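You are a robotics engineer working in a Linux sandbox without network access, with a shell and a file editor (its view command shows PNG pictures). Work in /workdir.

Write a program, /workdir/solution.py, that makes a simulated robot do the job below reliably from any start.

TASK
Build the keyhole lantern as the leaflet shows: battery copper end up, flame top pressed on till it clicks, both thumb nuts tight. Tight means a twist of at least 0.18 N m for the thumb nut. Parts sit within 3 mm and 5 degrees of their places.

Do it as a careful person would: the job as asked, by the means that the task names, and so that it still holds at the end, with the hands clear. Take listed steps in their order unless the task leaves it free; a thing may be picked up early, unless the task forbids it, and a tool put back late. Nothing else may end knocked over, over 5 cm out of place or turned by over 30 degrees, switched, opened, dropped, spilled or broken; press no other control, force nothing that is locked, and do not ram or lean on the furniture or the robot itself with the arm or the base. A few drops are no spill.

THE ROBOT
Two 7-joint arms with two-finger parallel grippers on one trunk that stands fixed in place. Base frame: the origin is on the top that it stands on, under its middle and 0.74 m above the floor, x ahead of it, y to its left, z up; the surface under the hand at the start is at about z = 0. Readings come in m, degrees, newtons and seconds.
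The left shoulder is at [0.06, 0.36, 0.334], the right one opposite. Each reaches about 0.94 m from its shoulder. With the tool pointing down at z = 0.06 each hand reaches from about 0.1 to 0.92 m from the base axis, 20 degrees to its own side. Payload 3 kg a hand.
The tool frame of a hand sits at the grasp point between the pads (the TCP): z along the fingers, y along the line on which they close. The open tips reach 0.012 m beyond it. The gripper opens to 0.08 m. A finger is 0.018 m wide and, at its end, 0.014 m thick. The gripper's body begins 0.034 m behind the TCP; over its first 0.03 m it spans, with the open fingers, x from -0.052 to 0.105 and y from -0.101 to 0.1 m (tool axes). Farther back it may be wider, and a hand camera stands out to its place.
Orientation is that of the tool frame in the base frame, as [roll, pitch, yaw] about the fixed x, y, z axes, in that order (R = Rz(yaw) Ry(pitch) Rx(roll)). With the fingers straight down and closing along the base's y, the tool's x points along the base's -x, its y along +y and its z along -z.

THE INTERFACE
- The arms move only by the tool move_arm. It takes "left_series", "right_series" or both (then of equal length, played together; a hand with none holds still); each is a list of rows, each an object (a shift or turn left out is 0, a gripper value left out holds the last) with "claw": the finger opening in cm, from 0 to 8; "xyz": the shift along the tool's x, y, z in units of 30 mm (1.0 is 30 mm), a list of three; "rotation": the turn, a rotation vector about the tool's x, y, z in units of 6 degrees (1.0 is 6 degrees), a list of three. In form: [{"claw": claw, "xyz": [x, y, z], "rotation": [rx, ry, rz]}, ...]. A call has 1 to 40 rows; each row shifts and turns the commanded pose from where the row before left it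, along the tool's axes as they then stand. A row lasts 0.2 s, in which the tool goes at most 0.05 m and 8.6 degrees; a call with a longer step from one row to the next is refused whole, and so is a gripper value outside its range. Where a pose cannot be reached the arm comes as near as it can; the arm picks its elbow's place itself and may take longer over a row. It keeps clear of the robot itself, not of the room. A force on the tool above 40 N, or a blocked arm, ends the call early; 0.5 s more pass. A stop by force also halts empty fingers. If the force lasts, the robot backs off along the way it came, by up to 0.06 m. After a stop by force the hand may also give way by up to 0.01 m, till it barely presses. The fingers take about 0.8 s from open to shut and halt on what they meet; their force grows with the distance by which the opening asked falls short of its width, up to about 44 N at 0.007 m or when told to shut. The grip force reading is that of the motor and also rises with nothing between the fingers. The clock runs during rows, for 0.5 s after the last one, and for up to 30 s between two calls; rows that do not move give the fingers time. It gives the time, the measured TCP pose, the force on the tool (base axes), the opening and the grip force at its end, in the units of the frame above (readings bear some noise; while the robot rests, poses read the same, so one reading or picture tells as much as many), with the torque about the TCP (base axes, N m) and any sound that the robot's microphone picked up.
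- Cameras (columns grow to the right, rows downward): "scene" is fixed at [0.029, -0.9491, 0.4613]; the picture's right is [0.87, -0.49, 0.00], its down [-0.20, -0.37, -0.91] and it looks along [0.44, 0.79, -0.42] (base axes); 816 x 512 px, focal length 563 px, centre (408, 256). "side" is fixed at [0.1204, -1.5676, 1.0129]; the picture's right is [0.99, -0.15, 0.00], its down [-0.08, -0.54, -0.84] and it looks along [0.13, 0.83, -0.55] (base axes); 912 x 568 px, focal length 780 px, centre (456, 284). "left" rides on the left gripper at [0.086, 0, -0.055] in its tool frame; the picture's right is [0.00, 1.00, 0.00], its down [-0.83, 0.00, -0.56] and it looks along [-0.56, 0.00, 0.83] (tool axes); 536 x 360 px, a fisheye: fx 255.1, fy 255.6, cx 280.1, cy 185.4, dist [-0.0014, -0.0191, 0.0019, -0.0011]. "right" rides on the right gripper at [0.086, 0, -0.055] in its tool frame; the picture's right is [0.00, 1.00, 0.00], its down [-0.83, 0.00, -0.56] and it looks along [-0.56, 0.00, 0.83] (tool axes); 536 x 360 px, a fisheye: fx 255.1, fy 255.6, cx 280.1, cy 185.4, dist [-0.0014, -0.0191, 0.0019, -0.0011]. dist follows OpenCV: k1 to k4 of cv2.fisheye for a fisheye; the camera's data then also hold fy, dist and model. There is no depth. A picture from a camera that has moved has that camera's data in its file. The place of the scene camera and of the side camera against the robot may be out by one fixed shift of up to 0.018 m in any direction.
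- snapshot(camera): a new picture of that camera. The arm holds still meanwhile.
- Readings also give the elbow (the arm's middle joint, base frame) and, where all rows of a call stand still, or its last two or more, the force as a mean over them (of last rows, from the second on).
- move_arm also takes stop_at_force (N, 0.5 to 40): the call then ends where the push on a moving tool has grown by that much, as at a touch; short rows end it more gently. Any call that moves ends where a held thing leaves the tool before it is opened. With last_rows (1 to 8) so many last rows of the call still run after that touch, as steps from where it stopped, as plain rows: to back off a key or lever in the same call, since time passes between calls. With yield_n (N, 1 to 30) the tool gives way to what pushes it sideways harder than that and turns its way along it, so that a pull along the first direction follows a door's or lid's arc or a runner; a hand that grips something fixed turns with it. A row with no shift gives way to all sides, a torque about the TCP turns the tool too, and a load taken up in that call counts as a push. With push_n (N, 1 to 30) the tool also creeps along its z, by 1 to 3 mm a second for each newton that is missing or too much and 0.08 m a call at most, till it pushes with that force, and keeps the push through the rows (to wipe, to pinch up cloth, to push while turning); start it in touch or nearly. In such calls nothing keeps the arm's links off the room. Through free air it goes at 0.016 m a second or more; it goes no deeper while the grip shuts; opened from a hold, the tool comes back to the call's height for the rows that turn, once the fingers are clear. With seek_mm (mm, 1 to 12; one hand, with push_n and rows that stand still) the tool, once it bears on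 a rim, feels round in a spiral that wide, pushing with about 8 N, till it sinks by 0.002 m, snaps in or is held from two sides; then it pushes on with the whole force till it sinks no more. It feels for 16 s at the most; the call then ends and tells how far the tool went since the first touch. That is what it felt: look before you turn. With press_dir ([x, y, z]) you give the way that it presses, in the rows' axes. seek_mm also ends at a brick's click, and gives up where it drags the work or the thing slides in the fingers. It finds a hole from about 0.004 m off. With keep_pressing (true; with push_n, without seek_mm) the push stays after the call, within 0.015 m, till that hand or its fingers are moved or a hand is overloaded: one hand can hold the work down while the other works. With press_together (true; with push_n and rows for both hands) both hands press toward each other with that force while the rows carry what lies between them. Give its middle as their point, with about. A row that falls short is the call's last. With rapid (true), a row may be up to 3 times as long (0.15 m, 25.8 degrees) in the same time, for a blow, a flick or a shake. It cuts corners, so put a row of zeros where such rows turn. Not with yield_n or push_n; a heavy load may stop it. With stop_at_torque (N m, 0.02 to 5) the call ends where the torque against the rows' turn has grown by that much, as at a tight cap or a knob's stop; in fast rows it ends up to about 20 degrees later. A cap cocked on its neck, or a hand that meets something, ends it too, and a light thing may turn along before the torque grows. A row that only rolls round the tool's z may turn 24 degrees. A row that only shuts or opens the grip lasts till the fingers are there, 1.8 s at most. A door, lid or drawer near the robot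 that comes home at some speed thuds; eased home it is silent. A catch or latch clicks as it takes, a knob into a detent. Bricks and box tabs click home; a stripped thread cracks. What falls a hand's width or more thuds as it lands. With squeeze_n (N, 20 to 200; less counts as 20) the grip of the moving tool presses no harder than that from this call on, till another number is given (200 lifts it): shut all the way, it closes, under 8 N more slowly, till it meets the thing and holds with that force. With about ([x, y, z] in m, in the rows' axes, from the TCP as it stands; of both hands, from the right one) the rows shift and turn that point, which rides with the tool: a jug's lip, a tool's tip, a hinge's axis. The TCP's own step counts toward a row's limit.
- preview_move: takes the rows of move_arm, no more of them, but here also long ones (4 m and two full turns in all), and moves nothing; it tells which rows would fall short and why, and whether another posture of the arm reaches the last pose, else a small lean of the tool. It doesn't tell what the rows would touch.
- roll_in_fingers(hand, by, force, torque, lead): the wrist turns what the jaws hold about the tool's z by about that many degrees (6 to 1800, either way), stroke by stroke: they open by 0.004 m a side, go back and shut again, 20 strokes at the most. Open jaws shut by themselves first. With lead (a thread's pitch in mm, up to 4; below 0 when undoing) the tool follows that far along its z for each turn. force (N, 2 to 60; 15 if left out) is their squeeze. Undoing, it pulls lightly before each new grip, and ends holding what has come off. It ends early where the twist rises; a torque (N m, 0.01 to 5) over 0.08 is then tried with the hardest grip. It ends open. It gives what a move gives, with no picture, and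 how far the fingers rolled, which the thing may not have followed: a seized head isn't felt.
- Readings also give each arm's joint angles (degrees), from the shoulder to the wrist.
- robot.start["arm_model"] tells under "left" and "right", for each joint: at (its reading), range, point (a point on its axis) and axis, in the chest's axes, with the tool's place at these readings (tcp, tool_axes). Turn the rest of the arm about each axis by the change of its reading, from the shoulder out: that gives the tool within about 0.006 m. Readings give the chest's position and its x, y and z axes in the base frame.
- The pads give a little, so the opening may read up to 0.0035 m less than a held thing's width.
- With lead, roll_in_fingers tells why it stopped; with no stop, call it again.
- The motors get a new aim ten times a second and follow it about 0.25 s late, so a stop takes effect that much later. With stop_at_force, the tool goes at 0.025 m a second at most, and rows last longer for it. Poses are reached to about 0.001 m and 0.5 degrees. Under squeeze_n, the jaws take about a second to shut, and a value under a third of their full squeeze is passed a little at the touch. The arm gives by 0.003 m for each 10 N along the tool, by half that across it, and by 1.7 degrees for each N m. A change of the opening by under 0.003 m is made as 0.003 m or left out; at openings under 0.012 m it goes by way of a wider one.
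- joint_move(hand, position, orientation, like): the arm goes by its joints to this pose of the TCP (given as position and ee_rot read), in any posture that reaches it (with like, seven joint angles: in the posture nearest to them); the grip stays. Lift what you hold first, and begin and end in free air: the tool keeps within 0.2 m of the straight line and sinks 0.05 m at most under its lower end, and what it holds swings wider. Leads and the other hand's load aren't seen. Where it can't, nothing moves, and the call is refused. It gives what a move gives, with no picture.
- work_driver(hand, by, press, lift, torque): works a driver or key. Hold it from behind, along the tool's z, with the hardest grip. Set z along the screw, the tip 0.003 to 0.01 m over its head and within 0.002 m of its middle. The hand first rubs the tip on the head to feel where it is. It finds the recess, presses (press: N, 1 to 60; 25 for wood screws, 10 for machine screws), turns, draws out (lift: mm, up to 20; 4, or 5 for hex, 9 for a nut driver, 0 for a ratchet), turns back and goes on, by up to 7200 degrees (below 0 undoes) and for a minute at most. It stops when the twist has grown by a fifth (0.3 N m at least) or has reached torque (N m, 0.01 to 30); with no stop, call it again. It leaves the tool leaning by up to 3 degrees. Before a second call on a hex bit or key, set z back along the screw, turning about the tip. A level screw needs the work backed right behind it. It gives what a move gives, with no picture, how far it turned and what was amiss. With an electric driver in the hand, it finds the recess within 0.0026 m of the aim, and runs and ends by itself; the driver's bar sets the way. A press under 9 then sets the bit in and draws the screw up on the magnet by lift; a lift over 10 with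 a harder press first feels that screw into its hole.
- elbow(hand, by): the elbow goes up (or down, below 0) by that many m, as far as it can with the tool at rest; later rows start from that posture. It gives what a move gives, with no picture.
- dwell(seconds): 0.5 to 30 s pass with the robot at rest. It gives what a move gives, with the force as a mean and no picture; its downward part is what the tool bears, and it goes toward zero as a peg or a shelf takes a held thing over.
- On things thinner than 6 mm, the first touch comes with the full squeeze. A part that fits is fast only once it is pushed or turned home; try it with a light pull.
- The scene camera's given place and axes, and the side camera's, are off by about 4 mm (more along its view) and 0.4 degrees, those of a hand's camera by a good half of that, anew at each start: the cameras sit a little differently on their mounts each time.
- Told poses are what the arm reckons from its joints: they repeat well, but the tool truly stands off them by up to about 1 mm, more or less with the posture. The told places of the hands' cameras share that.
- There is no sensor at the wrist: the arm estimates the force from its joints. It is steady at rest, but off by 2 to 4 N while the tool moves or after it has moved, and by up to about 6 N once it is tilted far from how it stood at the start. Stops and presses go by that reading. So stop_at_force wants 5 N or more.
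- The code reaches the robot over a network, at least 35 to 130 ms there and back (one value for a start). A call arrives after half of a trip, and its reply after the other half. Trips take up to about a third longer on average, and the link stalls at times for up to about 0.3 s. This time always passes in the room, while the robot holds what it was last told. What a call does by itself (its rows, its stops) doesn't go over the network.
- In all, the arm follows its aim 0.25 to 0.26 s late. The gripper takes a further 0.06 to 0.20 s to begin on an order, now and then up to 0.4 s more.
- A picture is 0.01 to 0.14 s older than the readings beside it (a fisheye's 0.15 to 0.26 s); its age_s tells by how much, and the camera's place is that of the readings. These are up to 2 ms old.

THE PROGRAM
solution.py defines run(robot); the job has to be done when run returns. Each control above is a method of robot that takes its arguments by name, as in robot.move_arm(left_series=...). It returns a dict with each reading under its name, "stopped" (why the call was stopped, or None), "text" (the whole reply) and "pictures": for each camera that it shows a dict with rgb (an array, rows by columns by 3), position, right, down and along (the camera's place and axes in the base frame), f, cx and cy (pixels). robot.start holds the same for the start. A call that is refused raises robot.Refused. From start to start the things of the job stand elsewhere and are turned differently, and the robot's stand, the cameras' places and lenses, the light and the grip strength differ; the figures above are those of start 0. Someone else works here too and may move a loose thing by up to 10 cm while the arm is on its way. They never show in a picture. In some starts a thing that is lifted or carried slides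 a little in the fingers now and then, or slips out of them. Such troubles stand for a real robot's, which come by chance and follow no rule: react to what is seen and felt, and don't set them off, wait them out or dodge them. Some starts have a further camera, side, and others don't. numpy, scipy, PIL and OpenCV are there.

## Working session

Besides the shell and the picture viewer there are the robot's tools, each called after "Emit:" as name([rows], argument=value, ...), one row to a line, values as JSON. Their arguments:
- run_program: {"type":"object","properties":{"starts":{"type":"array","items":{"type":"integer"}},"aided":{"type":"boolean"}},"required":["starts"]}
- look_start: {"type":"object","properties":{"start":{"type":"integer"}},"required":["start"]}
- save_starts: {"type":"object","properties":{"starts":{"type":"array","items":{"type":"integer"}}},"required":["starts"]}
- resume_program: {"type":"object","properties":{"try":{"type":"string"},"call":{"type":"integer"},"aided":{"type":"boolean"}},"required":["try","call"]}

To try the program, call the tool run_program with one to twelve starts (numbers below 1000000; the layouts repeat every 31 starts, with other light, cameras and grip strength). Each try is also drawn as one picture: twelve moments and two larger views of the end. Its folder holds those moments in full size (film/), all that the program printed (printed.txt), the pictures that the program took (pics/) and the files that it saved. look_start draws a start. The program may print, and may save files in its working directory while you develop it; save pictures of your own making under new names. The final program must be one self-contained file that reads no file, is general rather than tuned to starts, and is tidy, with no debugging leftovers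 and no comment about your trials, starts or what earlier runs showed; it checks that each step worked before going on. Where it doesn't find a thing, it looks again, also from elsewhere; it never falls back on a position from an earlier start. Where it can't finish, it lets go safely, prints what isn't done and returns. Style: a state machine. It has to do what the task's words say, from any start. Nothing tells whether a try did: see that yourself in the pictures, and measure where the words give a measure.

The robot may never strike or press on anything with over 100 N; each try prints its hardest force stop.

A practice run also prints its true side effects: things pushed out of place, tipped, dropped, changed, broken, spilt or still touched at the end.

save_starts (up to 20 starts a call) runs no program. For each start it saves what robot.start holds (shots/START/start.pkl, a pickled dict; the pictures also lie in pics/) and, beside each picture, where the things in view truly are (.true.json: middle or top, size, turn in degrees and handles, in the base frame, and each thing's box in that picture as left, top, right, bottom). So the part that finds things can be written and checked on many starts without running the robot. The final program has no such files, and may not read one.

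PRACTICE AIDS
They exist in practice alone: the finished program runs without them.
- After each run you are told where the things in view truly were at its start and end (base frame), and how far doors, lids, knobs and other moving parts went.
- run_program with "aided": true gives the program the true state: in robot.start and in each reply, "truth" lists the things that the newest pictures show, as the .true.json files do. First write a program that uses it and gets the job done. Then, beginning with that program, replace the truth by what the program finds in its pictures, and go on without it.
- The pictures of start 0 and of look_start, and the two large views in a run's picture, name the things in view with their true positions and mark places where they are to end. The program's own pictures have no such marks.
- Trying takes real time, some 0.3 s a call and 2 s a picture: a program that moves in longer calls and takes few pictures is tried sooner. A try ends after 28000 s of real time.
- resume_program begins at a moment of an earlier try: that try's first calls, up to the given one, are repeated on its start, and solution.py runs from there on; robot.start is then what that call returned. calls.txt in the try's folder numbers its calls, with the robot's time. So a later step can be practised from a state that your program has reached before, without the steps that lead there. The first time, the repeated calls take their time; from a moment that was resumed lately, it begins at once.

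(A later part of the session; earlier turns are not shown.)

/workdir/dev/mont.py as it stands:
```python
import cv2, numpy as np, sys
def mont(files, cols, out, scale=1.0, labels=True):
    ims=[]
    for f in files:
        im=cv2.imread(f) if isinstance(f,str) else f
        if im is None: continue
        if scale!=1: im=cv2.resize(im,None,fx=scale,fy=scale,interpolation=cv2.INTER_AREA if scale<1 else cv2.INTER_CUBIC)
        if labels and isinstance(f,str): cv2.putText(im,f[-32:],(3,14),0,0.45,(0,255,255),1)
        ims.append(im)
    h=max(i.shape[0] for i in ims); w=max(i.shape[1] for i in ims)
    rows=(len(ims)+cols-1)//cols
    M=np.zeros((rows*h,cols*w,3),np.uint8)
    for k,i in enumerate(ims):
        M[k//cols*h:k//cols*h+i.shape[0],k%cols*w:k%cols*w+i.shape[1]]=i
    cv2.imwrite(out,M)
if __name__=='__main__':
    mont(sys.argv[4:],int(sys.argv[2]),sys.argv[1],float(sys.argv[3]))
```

View /workdir/view/m1.png

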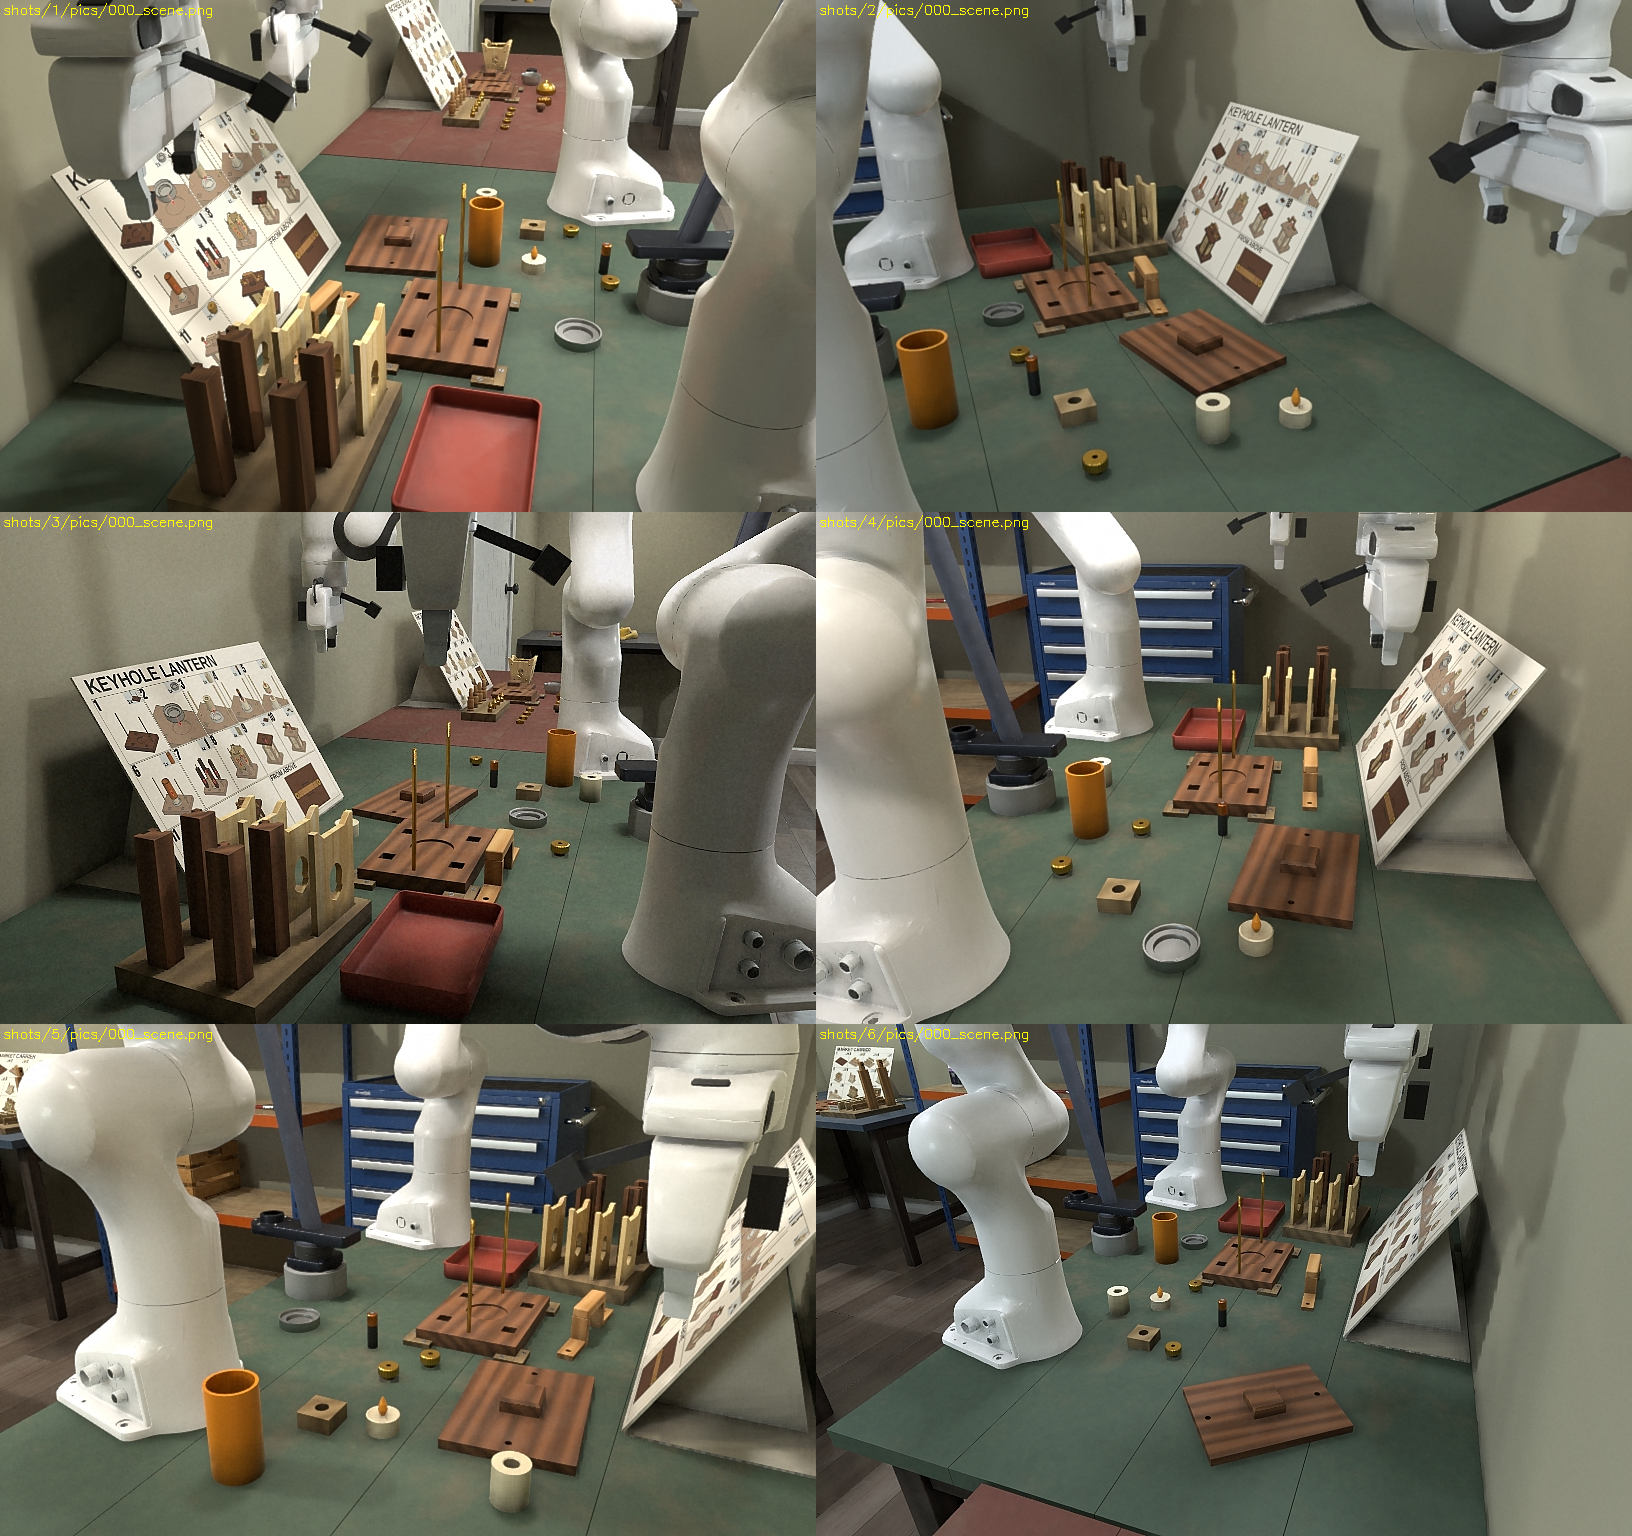

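```bash
cd /workdir; python3 dev/mont.py view/m1.png 3 0.8 shots/{7,8,9,10,11,12,13,14,15,16,17,18}/pics/000_scene.png;  python3 dev/mont.py view/m2.png 3 0.8 shots/{19,20,21,22,23,24,25,26,27,28,29,30}/pics/000_scene.png
```

```text
(no output)
```

View /workdir/view/m1.png

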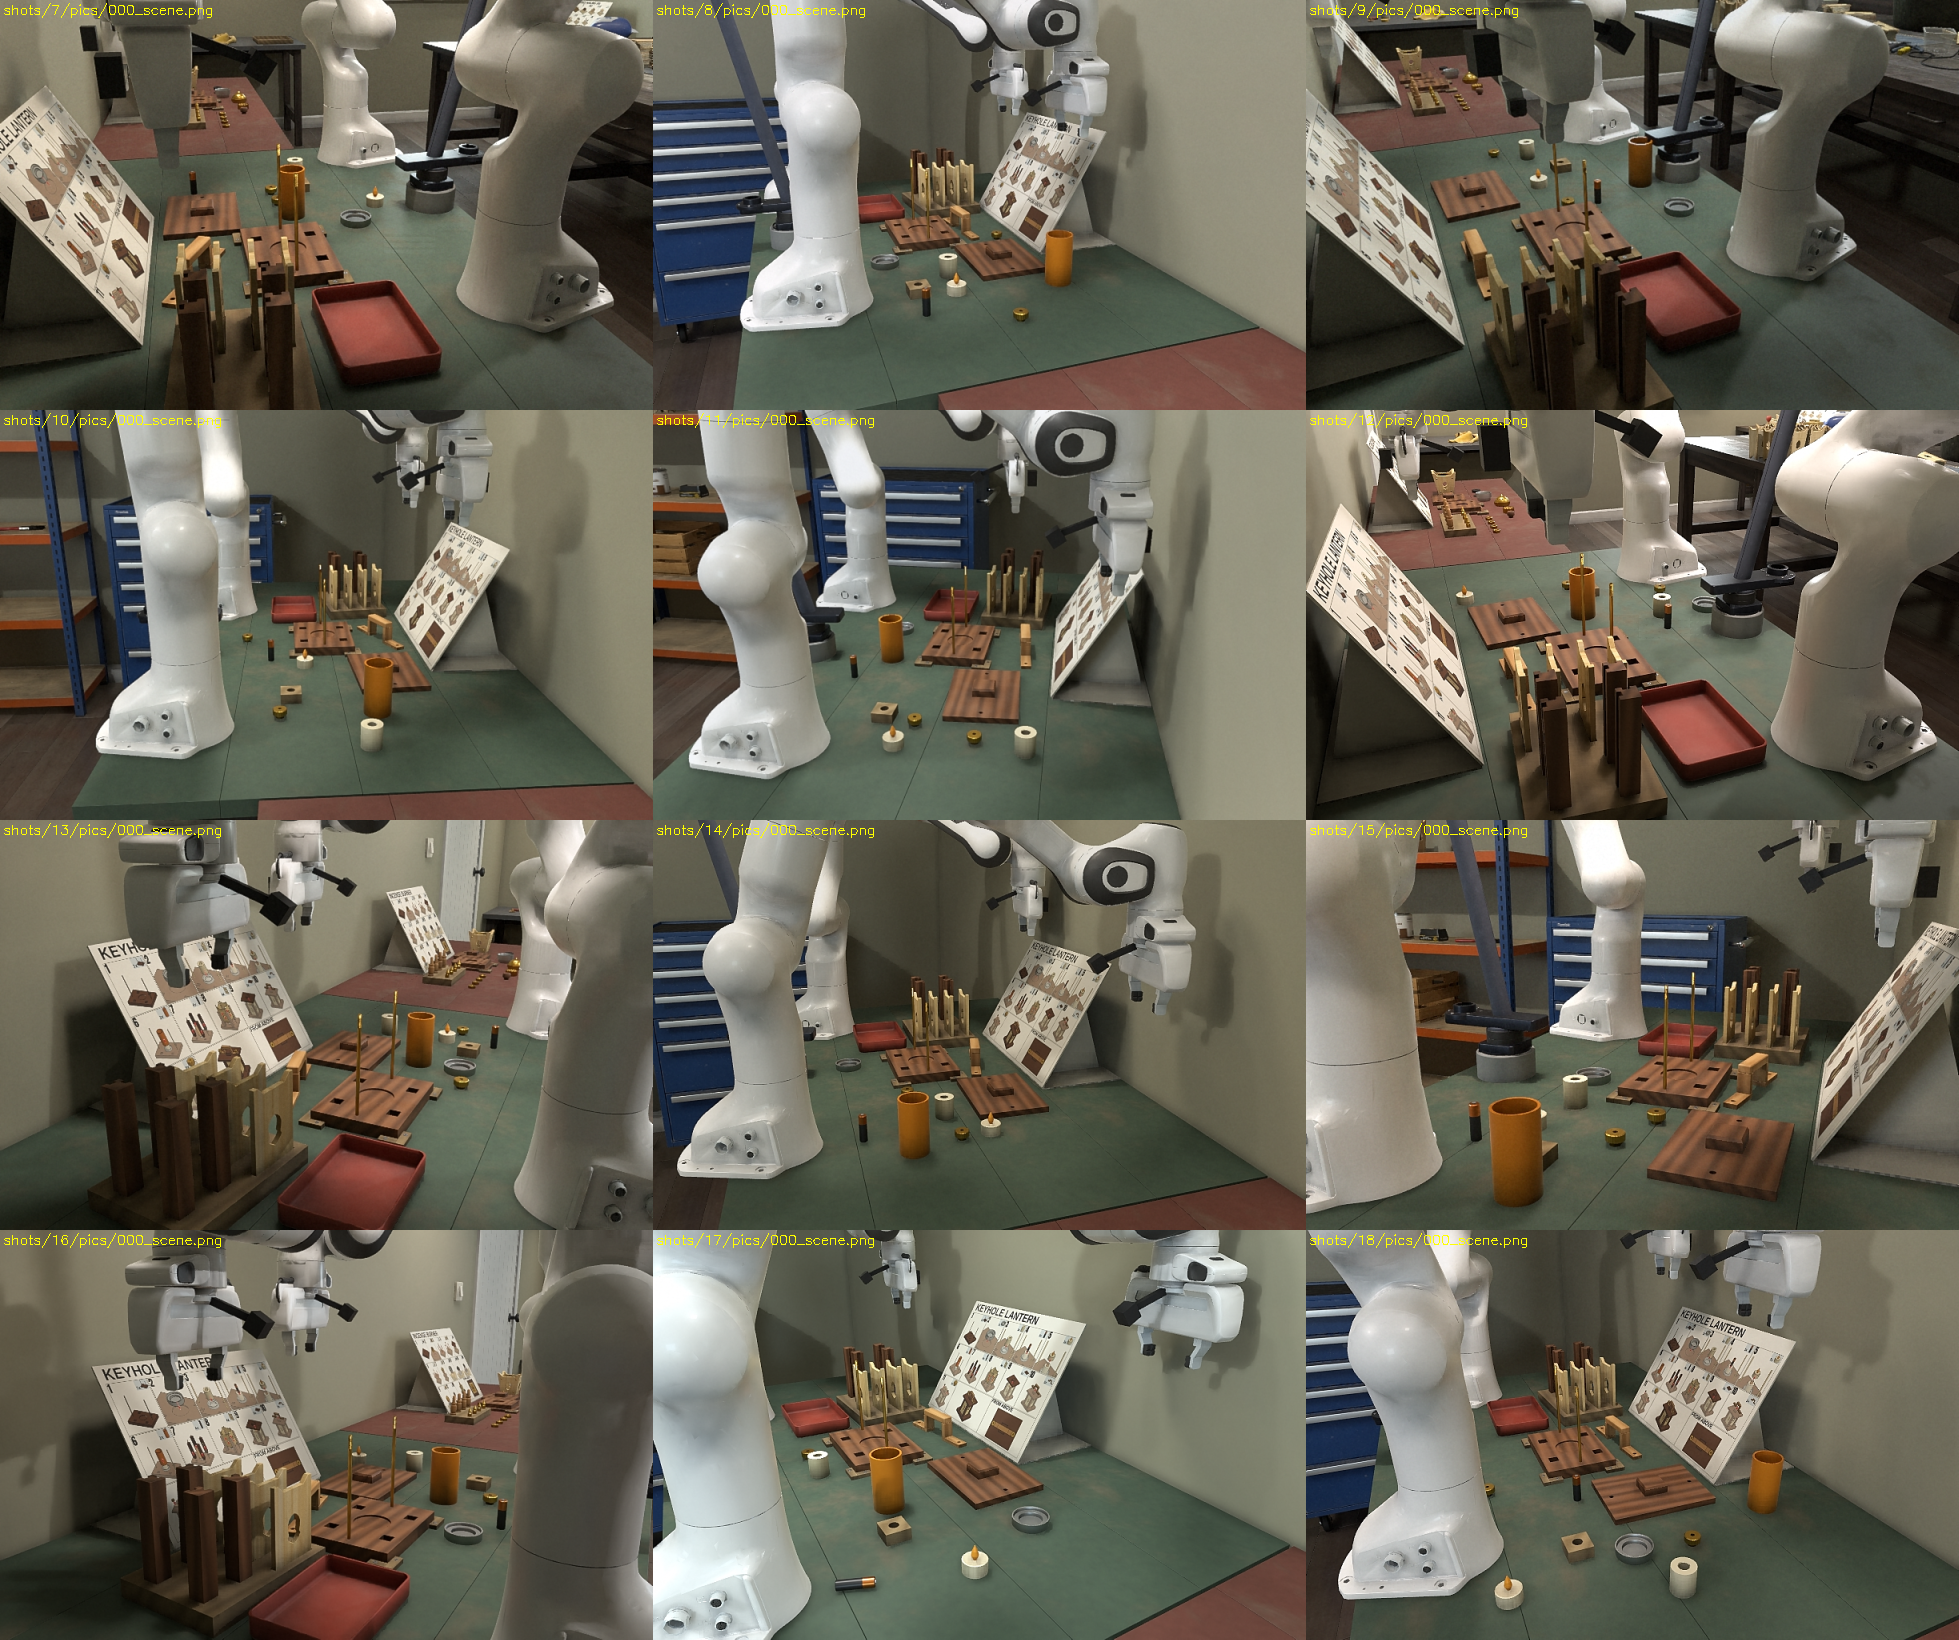

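View /workdir/view/m2.png

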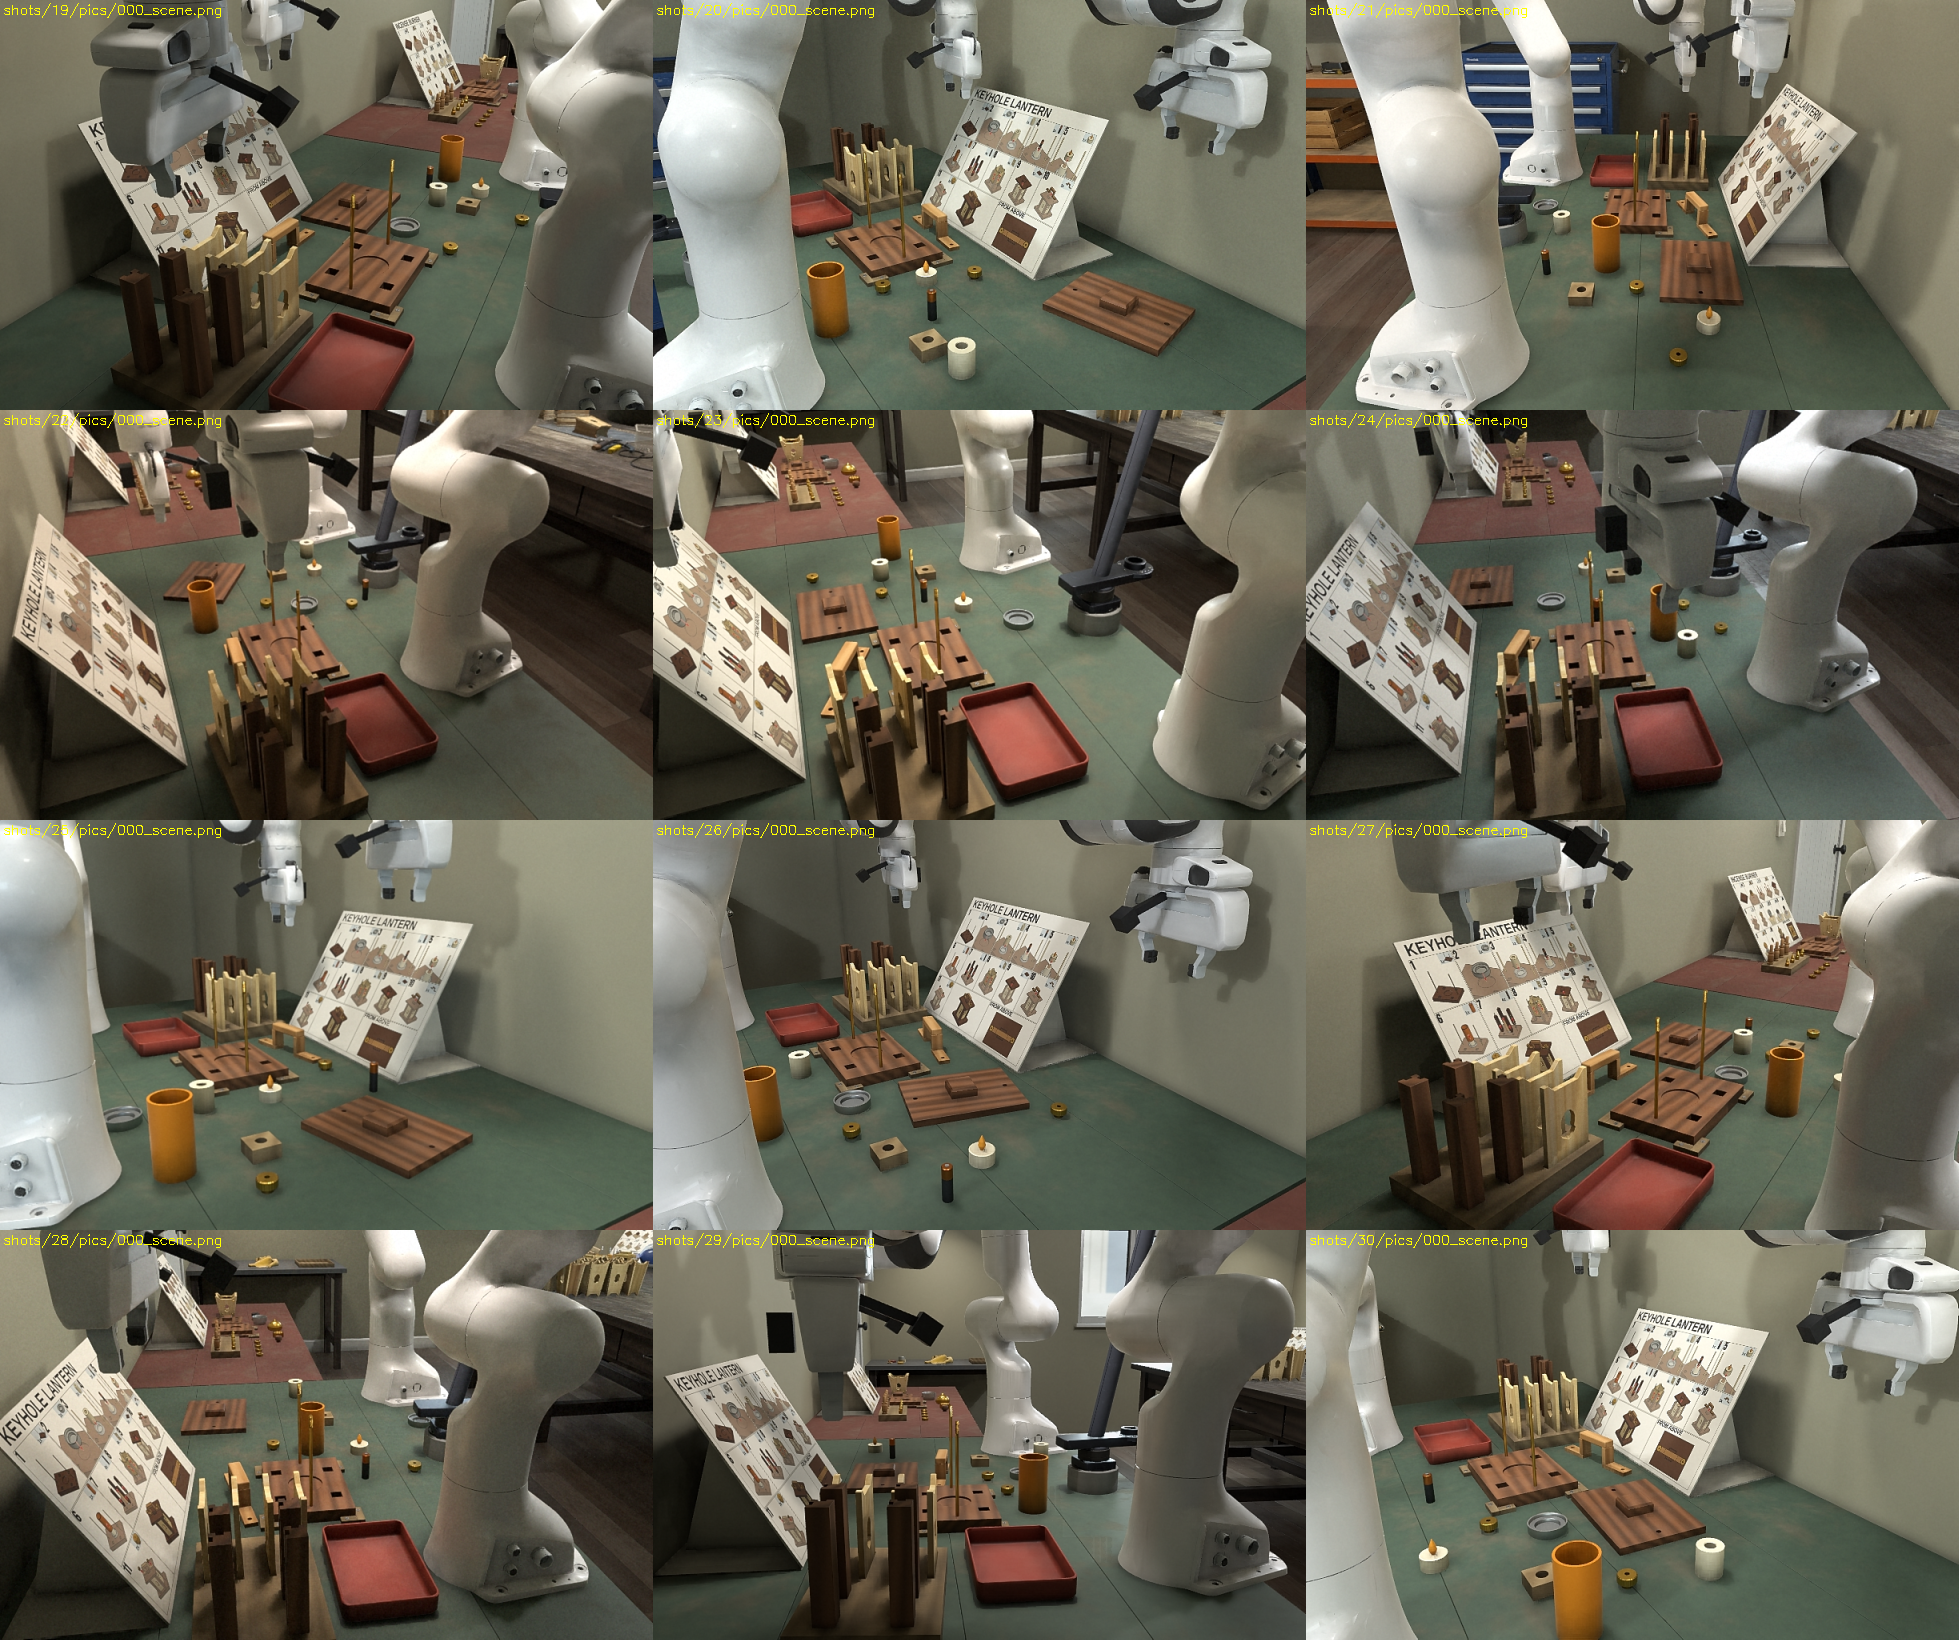

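```bash
cd /workdir; cat > dev/truth.py <<'E'
import json,glob
def things(s):
    th={}
    for f in glob.glob(f'/workdir/shots/{s}/pics/*.true.json'):
        for t in json.load(open(f))['things']:
            th[(t['name'],tuple(t['centre']))]=t
    return [th[k] for k in sorted(th)]
E
python3 - <<'E'
import sys; sys.path.insert(0,'dev')
from truth import *
import numpy as np
for s in range(31):
    T=things(s); o=f'{s:2d} '
    for n in ['amber tube','battery','candle body','candle dish','flame top','thumb nut','lantern handle','lantern roof']:
        for t in T:
            if t['name']==n:
                o+=f"{n.split()[-1][:3]}({t['centre'][0]:.2f},{t['centre'][1]:.2f}"+(f",{t['yaw']:.0f}" if 'lantern' in n else '')+(f",T{t['tilt']}" if t['tilt'] else '')+') '
    P=[t for t in T if t['name']=='grooved post']
    c=np.mean([t['centre'] for t in P],0)
    o+=f"posts({c[0]:.2f},{c[1]:.2f},{[int(t['yaw']) for t in P]})"
    print(o)
print(set((t['name'],tuple(t['size'])) for s in range(31) for t in things(s)))
E
```

```text
 0 tub(0.50,-0.50) bat(0.25,-0.31) bod(0.40,-0.49) dis(0.18,-0.33) top(0.18,-0.09) nut(0.48,-0.04) han(0.42,-0.04,-77) roo(0.45,-0.31,-115) posts(0.34,0.23,[-77, -77, -77, -77])
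 1 tub(0.26,-0.13) bat(0.08,-0.10) bod(0.25,-0.31) dis(0.15,0.09) top(0.18,-0.10) nut(0.08,-0.05) han(0.48,0.08,-108) roo(0.39,-0.17,-95) posts(0.48,0.36,[-102, -102, -102, -102])
 2 tub(0.11,-0.14) bat(0.22,-0.12) bod(0.40,-0.27) dis(0.18,0.11) top(0.50,-0.27) nut(0.21,-0.04) han(0.41,0.13,-87) roo(0.44,-0.08,-68) posts(0.37,0.45,[-77, -77, -77, -77])
 3 tub(0.12,-0.24) bat(0.24,-0.21) bod(0.08,-0.15) dis(0.20,-0.03) top(0.47,0.04) nut(0.16,0.09) han(0.25,0.18,76) roo(0.38,-0.10,-114) posts(0.53,0.43,[-109, -109, -109, -109])
 4 tub(0.13,-0.08) bat(0.32,-0.07) bod(0.10,0.07) dis(0.29,-0.32) top(0.38,-0.30) nut(0.21,-0.08) han(0.45,0.10,-92) roo(0.43,-0.16,-99) posts(0.44,0.42,[-94, -94, -94, -94])
 5 tub(0.20,-0.44) bat(0.18,-0.14) bod(0.45,-0.36) dis(0.06,-0.13) top(0.29,-0.31) nut(0.28,-0.15) han(0.43,0.03,-95) roo(0.42,-0.21,-83) posts(0.40,0.33,[-96, -96, -96, -96])
 6 tub(0.14,-0.02) bat(0.34,-0.23) bod(0.15,-0.24) dis(0.16,0.07) top(0.21,-0.20) nut(0.29,-0.33) han(0.45,-0.04,96) roo(0.46,-0.41,37) posts(0.43,0.34,[-95, -95, -95, -95])
 7 tub(0.29,-0.03) bat(0.46,-0.21) bod(0.22,-0.25) dis(0.18,0.04) top(0.11,-0.03) nut(0.30,-0.16) han(0.49,0.17,-121) roo(0.46,-0.07,-96) posts(0.47,0.48,[-98, -98, -98, -98])
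 8 tub(0.48,-0.41) bat(0.21,-0.46) bod(0.29,-0.31) dis(0.18,-0.21) top(0.28,-0.39) nut(0.46,-0.12) han(0.40,-0.03,-83) roo(0.41,-0.26,-89) posts(0.40,0.25,[-85, -85, -85, -85])
 9 tub(0.10,-0.00) bat(0.22,0.04) bod(0.25,-0.27) dis(0.10,0.15) top(0.29,-0.10) nut(0.28,0.03) han(0.50,0.16,-94) roo(0.43,-0.12,-93) posts(0.47,0.50,[-94, -94, -94, -94])
10 tub(0.39,-0.31) bat(0.18,-0.04) bod(0.36,-0.43) top(0.26,-0.08) nut(0.12,0.09) nut(0.21,-0.32) han(0.45,0.09,-65) roo(0.43,-0.14,-86) posts(0.40,0.42,[-83, -83, -83, -83])
11 tub(0.19,-0.02) bat(0.12,-0.11) bod(0.47,-0.38) dis(0.18,0.14) top(0.24,-0.36) nut(0.38,-0.35) han(0.49,0.02,-92) roo(0.40,-0.19,-93) posts(0.49,0.32,[-102, -102, -102, -102])
12 tub(0.27,-0.15) bat(0.13,-0.04) bod(0.12,-0.10) dis(0.01,-0.11) top(0.50,-0.30) nut(0.07,-0.23) han(0.44,0.09,-85) roo(0.42,-0.16,-83) posts(0.40,0.37,[-93, -93, -93, -93])
13 tub(0.30,-0.04) bat(0.16,-0.18) bod(0.39,-0.21) dis(0.22,-0.02) top(0.26,-0.19) nut(0.23,-0.25) han(0.49,0.14,-82) roo(0.44,-0.06,-99) posts(0.51,0.51,[-105, -105, -105, -105])
14 tub(0.29,-0.40) bat(0.20,-0.35) bod(0.35,-0.27) dis(0.14,0.03) top(0.42,-0.34) nut(0.37,-0.36) han(0.44,0.02,-95) roo(0.47,-0.19,-82) posts(0.35,0.31,[-81, -81, -81, -81])
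15 tub(0.24,-0.35) bat(0.12,-0.25) bod(0.18,-0.09) dis(0.16,0.02) top(0.16,-0.19) nut(0.31,-0.11) han(0.42,0.07,-102) roo(0.42,-0.17,-90) posts(0.40,0.40,[-91, -91, -91, -91])
16 tub(0.25,-0.11) bat(0.14,-0.01) bod(0.34,-0.28) dis(0.19,0.06) top(0.47,-0.30) nut(0.27,-0.22) han(0.45,0.06,94) roo(0.41,-0.15,-101) posts(0.48,0.36,[-104, -104, -104, -104])
17 tub(0.28,-0.20) bat(0.18,-0.39,T90) bod(0.19,-0.04) dis(0.47,-0.35) top(0.34,-0.42) nut(0.18,0.05) han(0.46,0.07,-75) roo(0.46,-0.17,-84) posts(0.37,0.33,[-82, -82, -82, -82])
18 tub(0.58,-0.36) bat(0.26,-0.26) bod(0.37,-0.52) dis(0.32,-0.43) top(0.14,-0.48) nut(0.10,-0.20) han(0.39,-0.04,-74) roo(0.40,-0.27,-173) posts(0.32,0.26,[-77, -77, -77, -77])
19 tub(0.24,-0.29) bat(0.28,-0.22) bod(0.26,-0.14) dis(0.30,0.00) top(0.17,-0.21) nut(0.21,0.07) han(0.50,0.15,-106) roo(0.42,-0.06,-101) posts(0.50,0.48,[-104, -104, -104, -104])
20 tub(0.16,-0.25) bat(0.30,-0.28) bod(0.30,-0.42) dis(0.07,-0.09) top(0.33,-0.17) nut(0.41,-0.18) han(0.41,0.02,97) roo(0.58,-0.37,117) posts(0.33,0.35,[-77, -77, -77, -77])
21 tub(0.23,-0.12) bat(0.12,-0.14) bod(0.12,0.02) dis(0.07,0.12) top(0.40,-0.29) nut(0.34,-0.36) han(0.42,0.08,107) roo(0.40,-0.14,-94) posts(0.41,0.40,[-94, -94, -94, -94])
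22 tub(0.43,0.06) bat(0.07,0.08) bod(0.11,-0.20) dis(0.21,0.06) top(0.13,-0.09) nut(0.29,0.03) han(0.41,0.24,86) roo(0.39,-0.14,60) posts(0.41,0.54,[-87, -87, -87, -87])
23 tub(0.28,-0.47) bat(0.27,-0.22) bod(0.33,-0.36) dis(0.13,-0.06) top(0.21,-0.15) nut(0.35,-0.27) han(0.47,-0.01,-120) roo(0.45,-0.24,-94) posts(0.45,0.28,[-90, -90, -90, -90])
24 tub(0.20,0.15) bat(0.30,0.04) bod(0.19,0.22) dis(0.37,-0.06) top(0.25,-0.19) nut(0.09,0.18) han(0.48,0.15,-121) roo(0.50,-0.19,-101) posts(0.49,0.46,[-101, -101, -101, -101])
25 tub(0.19,-0.39) bat(0.53,-0.24) bod(0.25,-0.21) dis(0.14,-0.22) top(0.36,-0.21) nut(0.49,-0.11) han(0.46,0.01,-70) roo(0.47,-0.39,-67) posts(0.39,0.30,[-77, -77, -77, -77])
26 tub(0.12,-0.17) bat(0.32,-0.42) bod(0.20,0.01) dis(0.26,-0.15) top(0.39,-0.37) nut(0.24,-0.23) han(0.46,0.04,-95) roo(0.43,-0.19,-6) posts(0.40,0.35,[-83, -83, -83, -83])
27 tub(0.19,0.09) bat(0.29,-0.19) bod(0.29,-0.13) dis(0.29,0.01) top(0.10,-0.03) nut(0.23,-0.10) han(0.49,0.11,-106) roo(0.41,-0.11,-99) posts(0.52,0.45,[-105, -105, -105, -105])
28 tub(0.28,-0.02) bat(0.18,0.10) bod(0.30,-0.36) dis(0.02,-0.16) top(0.18,-0.01) nut(0.35,-0.04) han(0.41,0.17,106) roo(0.49,-0.22,-87) posts(0.36,0.48,[-84, -84, -84, -84])
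29 tub(0.17,0.10) bat(0.36,-0.34) bod(0.02,-0.23) dis(0.11,-0.11) top(0.40,-0.42) nut(0.18,0.00) han(0.28,-0.15,74) roo(0.40,-0.17,-99) posts(0.48,0.42,[-104, -104, -104, -104])
30 tub(0.29,-0.39) bat(0.17,0.01) bod(0.48,-0.35) dis(0.32,-0.16) top(0.16,-0.20) nut(0.37,-0.34) han(0.48,0.06,-71) roo(0.45,-0.17,-87) posts(0.40,0.34,[-85, -85, -85, -85])
{('amber tube', (0.051, 0.051, 0.098)), ('battery', (0.014, 0.014, 0.05)), ('candle dish', (0.059, 0.059, 0.015)), ('grooved post', (0.024, 0.024, 0.144)), ('lantern panel', (0.079, 0.008, 0.128)), ('thumb nut', (0.026, 0.026, 0.017)), ('lantern handle', (0.182, 0.022, 0.054)), ('flame top', (0.036, 0.036, 0.04)), ('lantern roof', (0.19, 0.14, 0.029)), ('candle body', (0.036, 0.036, 0.042))}
```

```bash
cd /workdir; cat > dev/base_lib.py <<'E'
import numpy as np, cv2, pickle
from scipy.spatial.transform import Rotation as Rot

def R_of(rpy): return Rot.from_euler('xyz', rpy, degrees=True).as_matrix()
def down(yaw=0.0, pitch=0.0):
    """tool pointing down, camera looking toward azimuth yaw; pitch>0 swings fingers toward that azimuth"""
    return Rot.from_euler('z', yaw, degrees=True).as_matrix() @ Rot.from_euler('y', -pitch, degrees=True).as_matrix() @ np.diag([-1., 1., -1.])
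class Bot:
    def __init__(s, robot):
        s.r = robot; s.last = robot.start; s.n=0
    def pose(s, h):
        return np.array(s.last[h + '_position']), R_of(s.last[h + '_ee_rot'])
    def rows(s, h, p, R, claw=None, step=0.04, ang=8.0, start=None):
        p0, R0 = start or s.pose(h)
        p = np.array(p, float)
        rv = Rot.from_matrix(R0.T @ R).as_rotvec(degrees=True)
        n = int(max(1, np.ceil(np.linalg.norm(p - p0) / step), np.ceil(np.linalg.norm(rv) / ang)))
        out = []
        for i in range(n):
            Ri = R0 @ Rot.from_rotvec(rv * i / n, degrees=True).as_matrix()
            row = {'xyz': list(Ri.T @ (p - p0) / n / 0.03), 'rotation': list(rv / n / 6)}
            if claw is not None: row['claw'] = claw * 100
            out.append(row)
        return out
    def go(s, h, p, R, claw=None, step=0.04, ang=8.0, **kw):
        rows = s.rows(h, p, R, claw, step, ang)
        for i in range(0, len(rows), 40):
            s.last = s.r.move_arm(**{h + '_series': rows[i:i + 40]}, **kw)
        q, Q = s.pose(h)
        print(h, 'go', np.round(p, 4), 'err', np.round((q - p) * 1000, 1), np.round(Rot.from_matrix(R.T @ Q).as_rotvec(degrees=True), 1), 'F', s.last[h + '_ft_force'], 'stopped', s.last['stopped'], 'J', s.last[h + '_joint angles'], 't', s.last['time_s'])
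        return s.last
    def snap(s, cam, name=None):
        r = s.r.snapshot(camera=cam)
        return r['pictures'][cam]
E
cat dev/base_lib.py > solution.py; cat >> solution.py <<'E'

def run(robot):
    b = Bot(robot)
    print(robot.start.get('truth'))
    r = b.go('right', [0.45, -0.36, 0.35], down(0))
    print(r['text']); print(r.keys(), r['pictures'].keys())
    b.go('left', [0.35, 0.4, 0.40], down(0))
    b.snap('left')
    b.go('right', [0.35, -0.1, 0.36], down(0,0))
    b.snap('right')
    b.go('right', [0.42, -0.08, 0.28], down(0,10))
    b.snap('right')
    b.go('right', [0.5, -0.1, 0.26], down(0,10))
    b.snap('right')
    b.go('right', [0.5, 0.04, 0.26], down(0,10))
    b.snap('right')
    b.go('right', [0.35, -0.05, 0.33], down(0,-30))
    b.snap('right')
    b.go('right', [0.35, -0.35, 0.33], down(0,-30))
    b.snap('right')
    b.go('left', [0.35, 0.22, 0.30], down(0,-30))
    b.snap('left')
E
```

```text
(no output)
```

Emit:
run_program(starts=[0], aided=true)

```text
start 0: the program ran to its end; ended at 17 s after 17 calls; force stops 0; side effects: none; picture: runs/003_start0/film.png
truly, at the start (base frame, m): grooved post middle [0.291, 0.251, 0.084], turned -77.0 degrees; lantern panel middle [0.299, 0.111, 0.072], turned -77.0 degrees; grooved post middle [0.369, 0.269, 0.084], turned -77.0 degrees; lantern panel middle [0.34, 0.12, 0.072], turned -77.0 degrees; grooved post middle [0.304, 0.193, 0.084], turned -77.0 degrees; lantern panel middle [0.381, 0.129, 0.072], turned -77.0 degrees; grooved post middle [0.382, 0.211, 0.084], turned -77.0 degrees; lantern panel middle [0.422, 0.139, 0.072], turned -77.0 degrees; candle dish middle [0.185, -0.334, 0.008], turned 38.0 degrees; candle body middle [0.404, -0.491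, 0.021], turned 165.0 degrees; battery middle [0.25, -0.306, 0.025], turned -126.0 degrees; amber tube middle [0.498, -0.497, 0.049], turned -173.0 degrees; lantern roof middle [0.45, -0.313, 0.015], turned -115.0 degrees; lantern handle middle [0.416, -0.04, 0.027], turned -77.0 degrees; flame top middle [0.179, -0.09, 0.02], turned 36.0 degrees; thumb nut middle [0.477, -0.043, 0.009], turned -126.0 degrees
truly, at the end (base frame, m): grooved post middle [0.291, 0.251, 0.084], turned -77.0 degrees; lantern panel middle [0.299, 0.111, 0.072], turned -77.0 degrees; grooved post middle [0.369, 0.269, 0.084], turned -77.0 degrees; lantern panel middle [0.34, 0.12, 0.072], turned -77.0 degrees; grooved post middle [0.304, 0.193, 0.084], turned -77.0 degrees; lantern panel middle [0.381, 0.129, 0.072], turned -77.0 degrees; grooved post middle [0.382, 0.211, 0.084], turned -77.0 degrees; lantern panel middle [0.422, 0.139, 0.072], turned -77.0 degrees; candle dish middle [0.185, -0.334, 0.008], turned 38.0 degrees; candle body middle [0.404, -0.491, 0.021], turned 165.0 degrees; battery middle [0.25, -0.306, 0.025], turned -126.0 degrees; amber tube middle [0.498, -0.497, 0.049], turned -173.0 degrees; lantern roof middle [0.45, -0.313, 0.015], turned -115.0 degrees; lantern handle middle [0.416, -0.04, 0.027], turned -77.0 degrees; flame top middle [0.179, -0.09, 0.02], turned 36.0 degrees; thumb nut middle [0.477, -0.043, 0.009], turned -126.0 degrees
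0.4] [-0.1 -0.1 -0. ] F [-0.3, -0.3, -0.9] stopped None J [-0.6, -28.8, 0.4, 144.8, 0.4, 63.9, -0.3] t 1.2
time_s: 1.2
left_position: [0.588, 0.1716, 0.2738]
left_ee_rot: [-180.0, -0.1, 179.9]
left_ft_force: [-0.2, -0.8, 0.8]
left_ft_torque: [0.08, -0.03, 0.03]
left_width: 0.0799
left_finger_force: 0.0
left_joint angles: [11.0, 5.8, 8.8, 120.3, -1.1, 54.1, 20.3]
left_elbow: [0.169, 0.3259, 0.6401]
right_position: [0.4497, -0.3605, 0.3496]
right_ee_rot: [179.9, 0.1, 180.0]
right_ft_force: [-0.3, -0.3, -0.9]
right_ft_torque: [0.17, 0.13, -0.17]
right_width: 0.0799
right_finger_force: 0.0
right_joint angles: [-0.6, -28.8, 0.4, 144.8, 0.4, 63.9, -0.3]
right_elbow: [-0.0201, -0.3591, 0.651]
right joints allow a turn about the tool's z of: [170.0, -260.0]
chest position: [0.0001, 0.0, 0.3342]
chest axes: [[1.0, 0.0, 0.0], [0.0, 1.0, 0.0], [0.0, 0.0, 1.0]]
dict_keys(['stopped', 'text', 'time_s', 'left_position', 'left_ee_rot', 'left_ft_force', 'left_ft_torque', 'left_width', 'left_finger_force', 'left_joint angles', 'left_elbow', 'right_position', 'right_ee_rot', 'right_ft_force', 'right_ft_torque', 'right_width', 'right_finger_force', 'right_joint angles', 'right_elbow', "right joints allow a turn about the tool's z of", 'chest position', 'chest axes', 'truth', 'pictures']) dict_keys([])
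left go [0.35 0.4  0.4 ] err [-1.  -0.1 -0.6] [ 0.2 -0.2  0.1] F [0.2, -1.4, -0.1] stopped None J [0.3, -50.4, -6.4, 151.3, -4.8, 78.9, -2.9] t 3.6
right go [ 0.35 -0.1   0.36] err [-1.  -0.6  0.1] [0.1 0.  0.1] F [0.2, -0.7, -1.6] stopped None J [14.3, -32.5, 24.5, 143.3, 13.9, 67.4, 29.9] t 5.8
right go [ 0.42 -0.08  0.28] err [-0.3  1.2  0.3] [-0.3  0.2 -0.3] F [0.3, 0.9, -0.7] stopped None J [8.0, -17.9, 31.5, 145.9, 4.9, 41.7, 35.1] t 7.1
right go [ 0.5  -0.1   0.26] err [ 1.  -1.3 -0.3] [ 0.1 -0.2  0. ] F [0.0, 1.4, -1.6] stopped None J [1.6, -5.1, 29.8, 137.9, -4.8, 37.9, 35.0] t 8.5
right go [0.5  0.04 0.26] err [ 0.   0.9 -0.3] [-0.1  0.1  0.1] F [0.3, 0.5, -1.2] stopped None J [9.8, 11.4, 34.9, 119.5, -18.8, 45.4, 56.5] t 10.2
right go [ 0.35 -0.05  0.33] err [0.  0.6 1. ] [ 0.2 -0.5  0. ] F [-1.7, -0.5, -0.9] stopped None J [3.8, -8.4, 33.5, 125.1, 21.3, 87.2, 30.0] t 11.9
right go [ 0.35 -0.35  0.33] err [-0.6 -1.3 -0.7] [-0.2  0.3  0.2] F [-2.1, 0.4, -0.5] stopped None J [-10.9, -26.0, 11.0, 142.7, 3.8, 93.3, -2.9] t 14.3
left go [0.35 0.22 0.3 ] err [0.2 1.  0.2] [-0.1  0.1  0. ] F [-0.3, -1.8, 1.1] stopped None J [10.7, -19.6, 8.4, 142.0, 11.6, 86.5, 14.2] t 16.9
```

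```bash
cd /workdir; ls runs/003_start0 runs/003_start0/pics runs/003_start0/film; cat runs/003_start0/calls.txt | cut -c1-200 | head -5; head -c 600 runs/003_start0/printed.txt; python3 dev/mont.py view/m1.png 2 1.7 runs/003_start0/pics/0{04,06,08,10,12,14,16,17}*.png; ls runs/003_start0/pics/*.png
```

```text
runs/003_start0:
calls.txt
film
film.png
pics
printed.txt
solution.py

runs/003_start0/film:
00_0s.png
01_0s.png
02_6s.png
03_6s.png
04_6s.png
05_12s.png
06_12s.png
07_17s.png
08_17s.png
09_17s.png
10_17s.png
11_17s.png

runs/003_start0/pics:
000_left.json
000_left.png
000_right.json
000_right.png
000_scene.json
000_scene.png
000_side.json
000_side.png
003_left.json
003_left.png
006_right.json
006_right.png
008_right.json
008_right.png
010_right.json
010_right.png
012_right.json
012_right.png
015_right.json
015_right.png
017_right.json
017_right.png
020_left.json
020_left.png
1 1.2 s move_arm
2 3.6 s move_arm
3 3.7 s snapshot
4 5.8 s move_arm
5 5.9 s snapshot
[{'name': 'grooved post', 'centre': [0.291, 0.251, 0.084], 'size': [0.024, 0.024, 0.144], 'yaw': -77.0, 'tilt': 0, 'foot_top_z': [0.012, 0.156]}, {'name': 'lantern panel', 'centre': [0.299, 0.111, 0.072], 'size': [0.079, 0.008, 0.128], 'yaw': -77.0, 'tilt': 0, 'foot_top_z': [0.008, 0.136]}, {'name': 'grooved post', 'centre': [0.369, 0.269, 0.084], 'size': [0.024, 0.024, 0.144], 'yaw': -77.0, 'tilt': 0, 'foot_top_z': [0.012, 0.156]}, {'name': 'lantern panel', 'centre': [0.34, 0.12, 0.072], 'size': [0.079, 0.008, 0.128], 'yaw': -77.0, 'tilt': 0, 'foot_top_z': [0.008, 0.136]}, {'name': 'grooved pruns/003_start0/pics/000_left.png
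runs/003_start0/pics/000_right.png
runs/003_start0/pics/000_scene.png
runs/003_start0/pics/000_side.png
runs/003_start0/pics/003_left.png
runs/003_start0/pics/006_right.png
runs/003_start0/pics/008_right.png
runs/003_start0/pics/010_right.png
runs/003_start0/pics/012_right.png
runs/003_start0/pics/015_right.png
runs/003_start0/pics/017_right.png
runs/003_start0/pics/020_left.png[ WARN:0@0.020] global loadsave.cpp:275 findDecoder imread_('runs/003_start0/pics/004*.png'): can't open/read file: check file path/integrity
[ WARN:0@0.085] global loadsave.cpp:275 findDecoder imread_('runs/003_start0/pics/014*.png'): can't open/read file: check file path/integrity
[ WARN:0@0.085] global loadsave.cpp:275 findDecoder imread_('runs/003_start0/pics/016*.png'): can't open/read file: check file path/integrity
```

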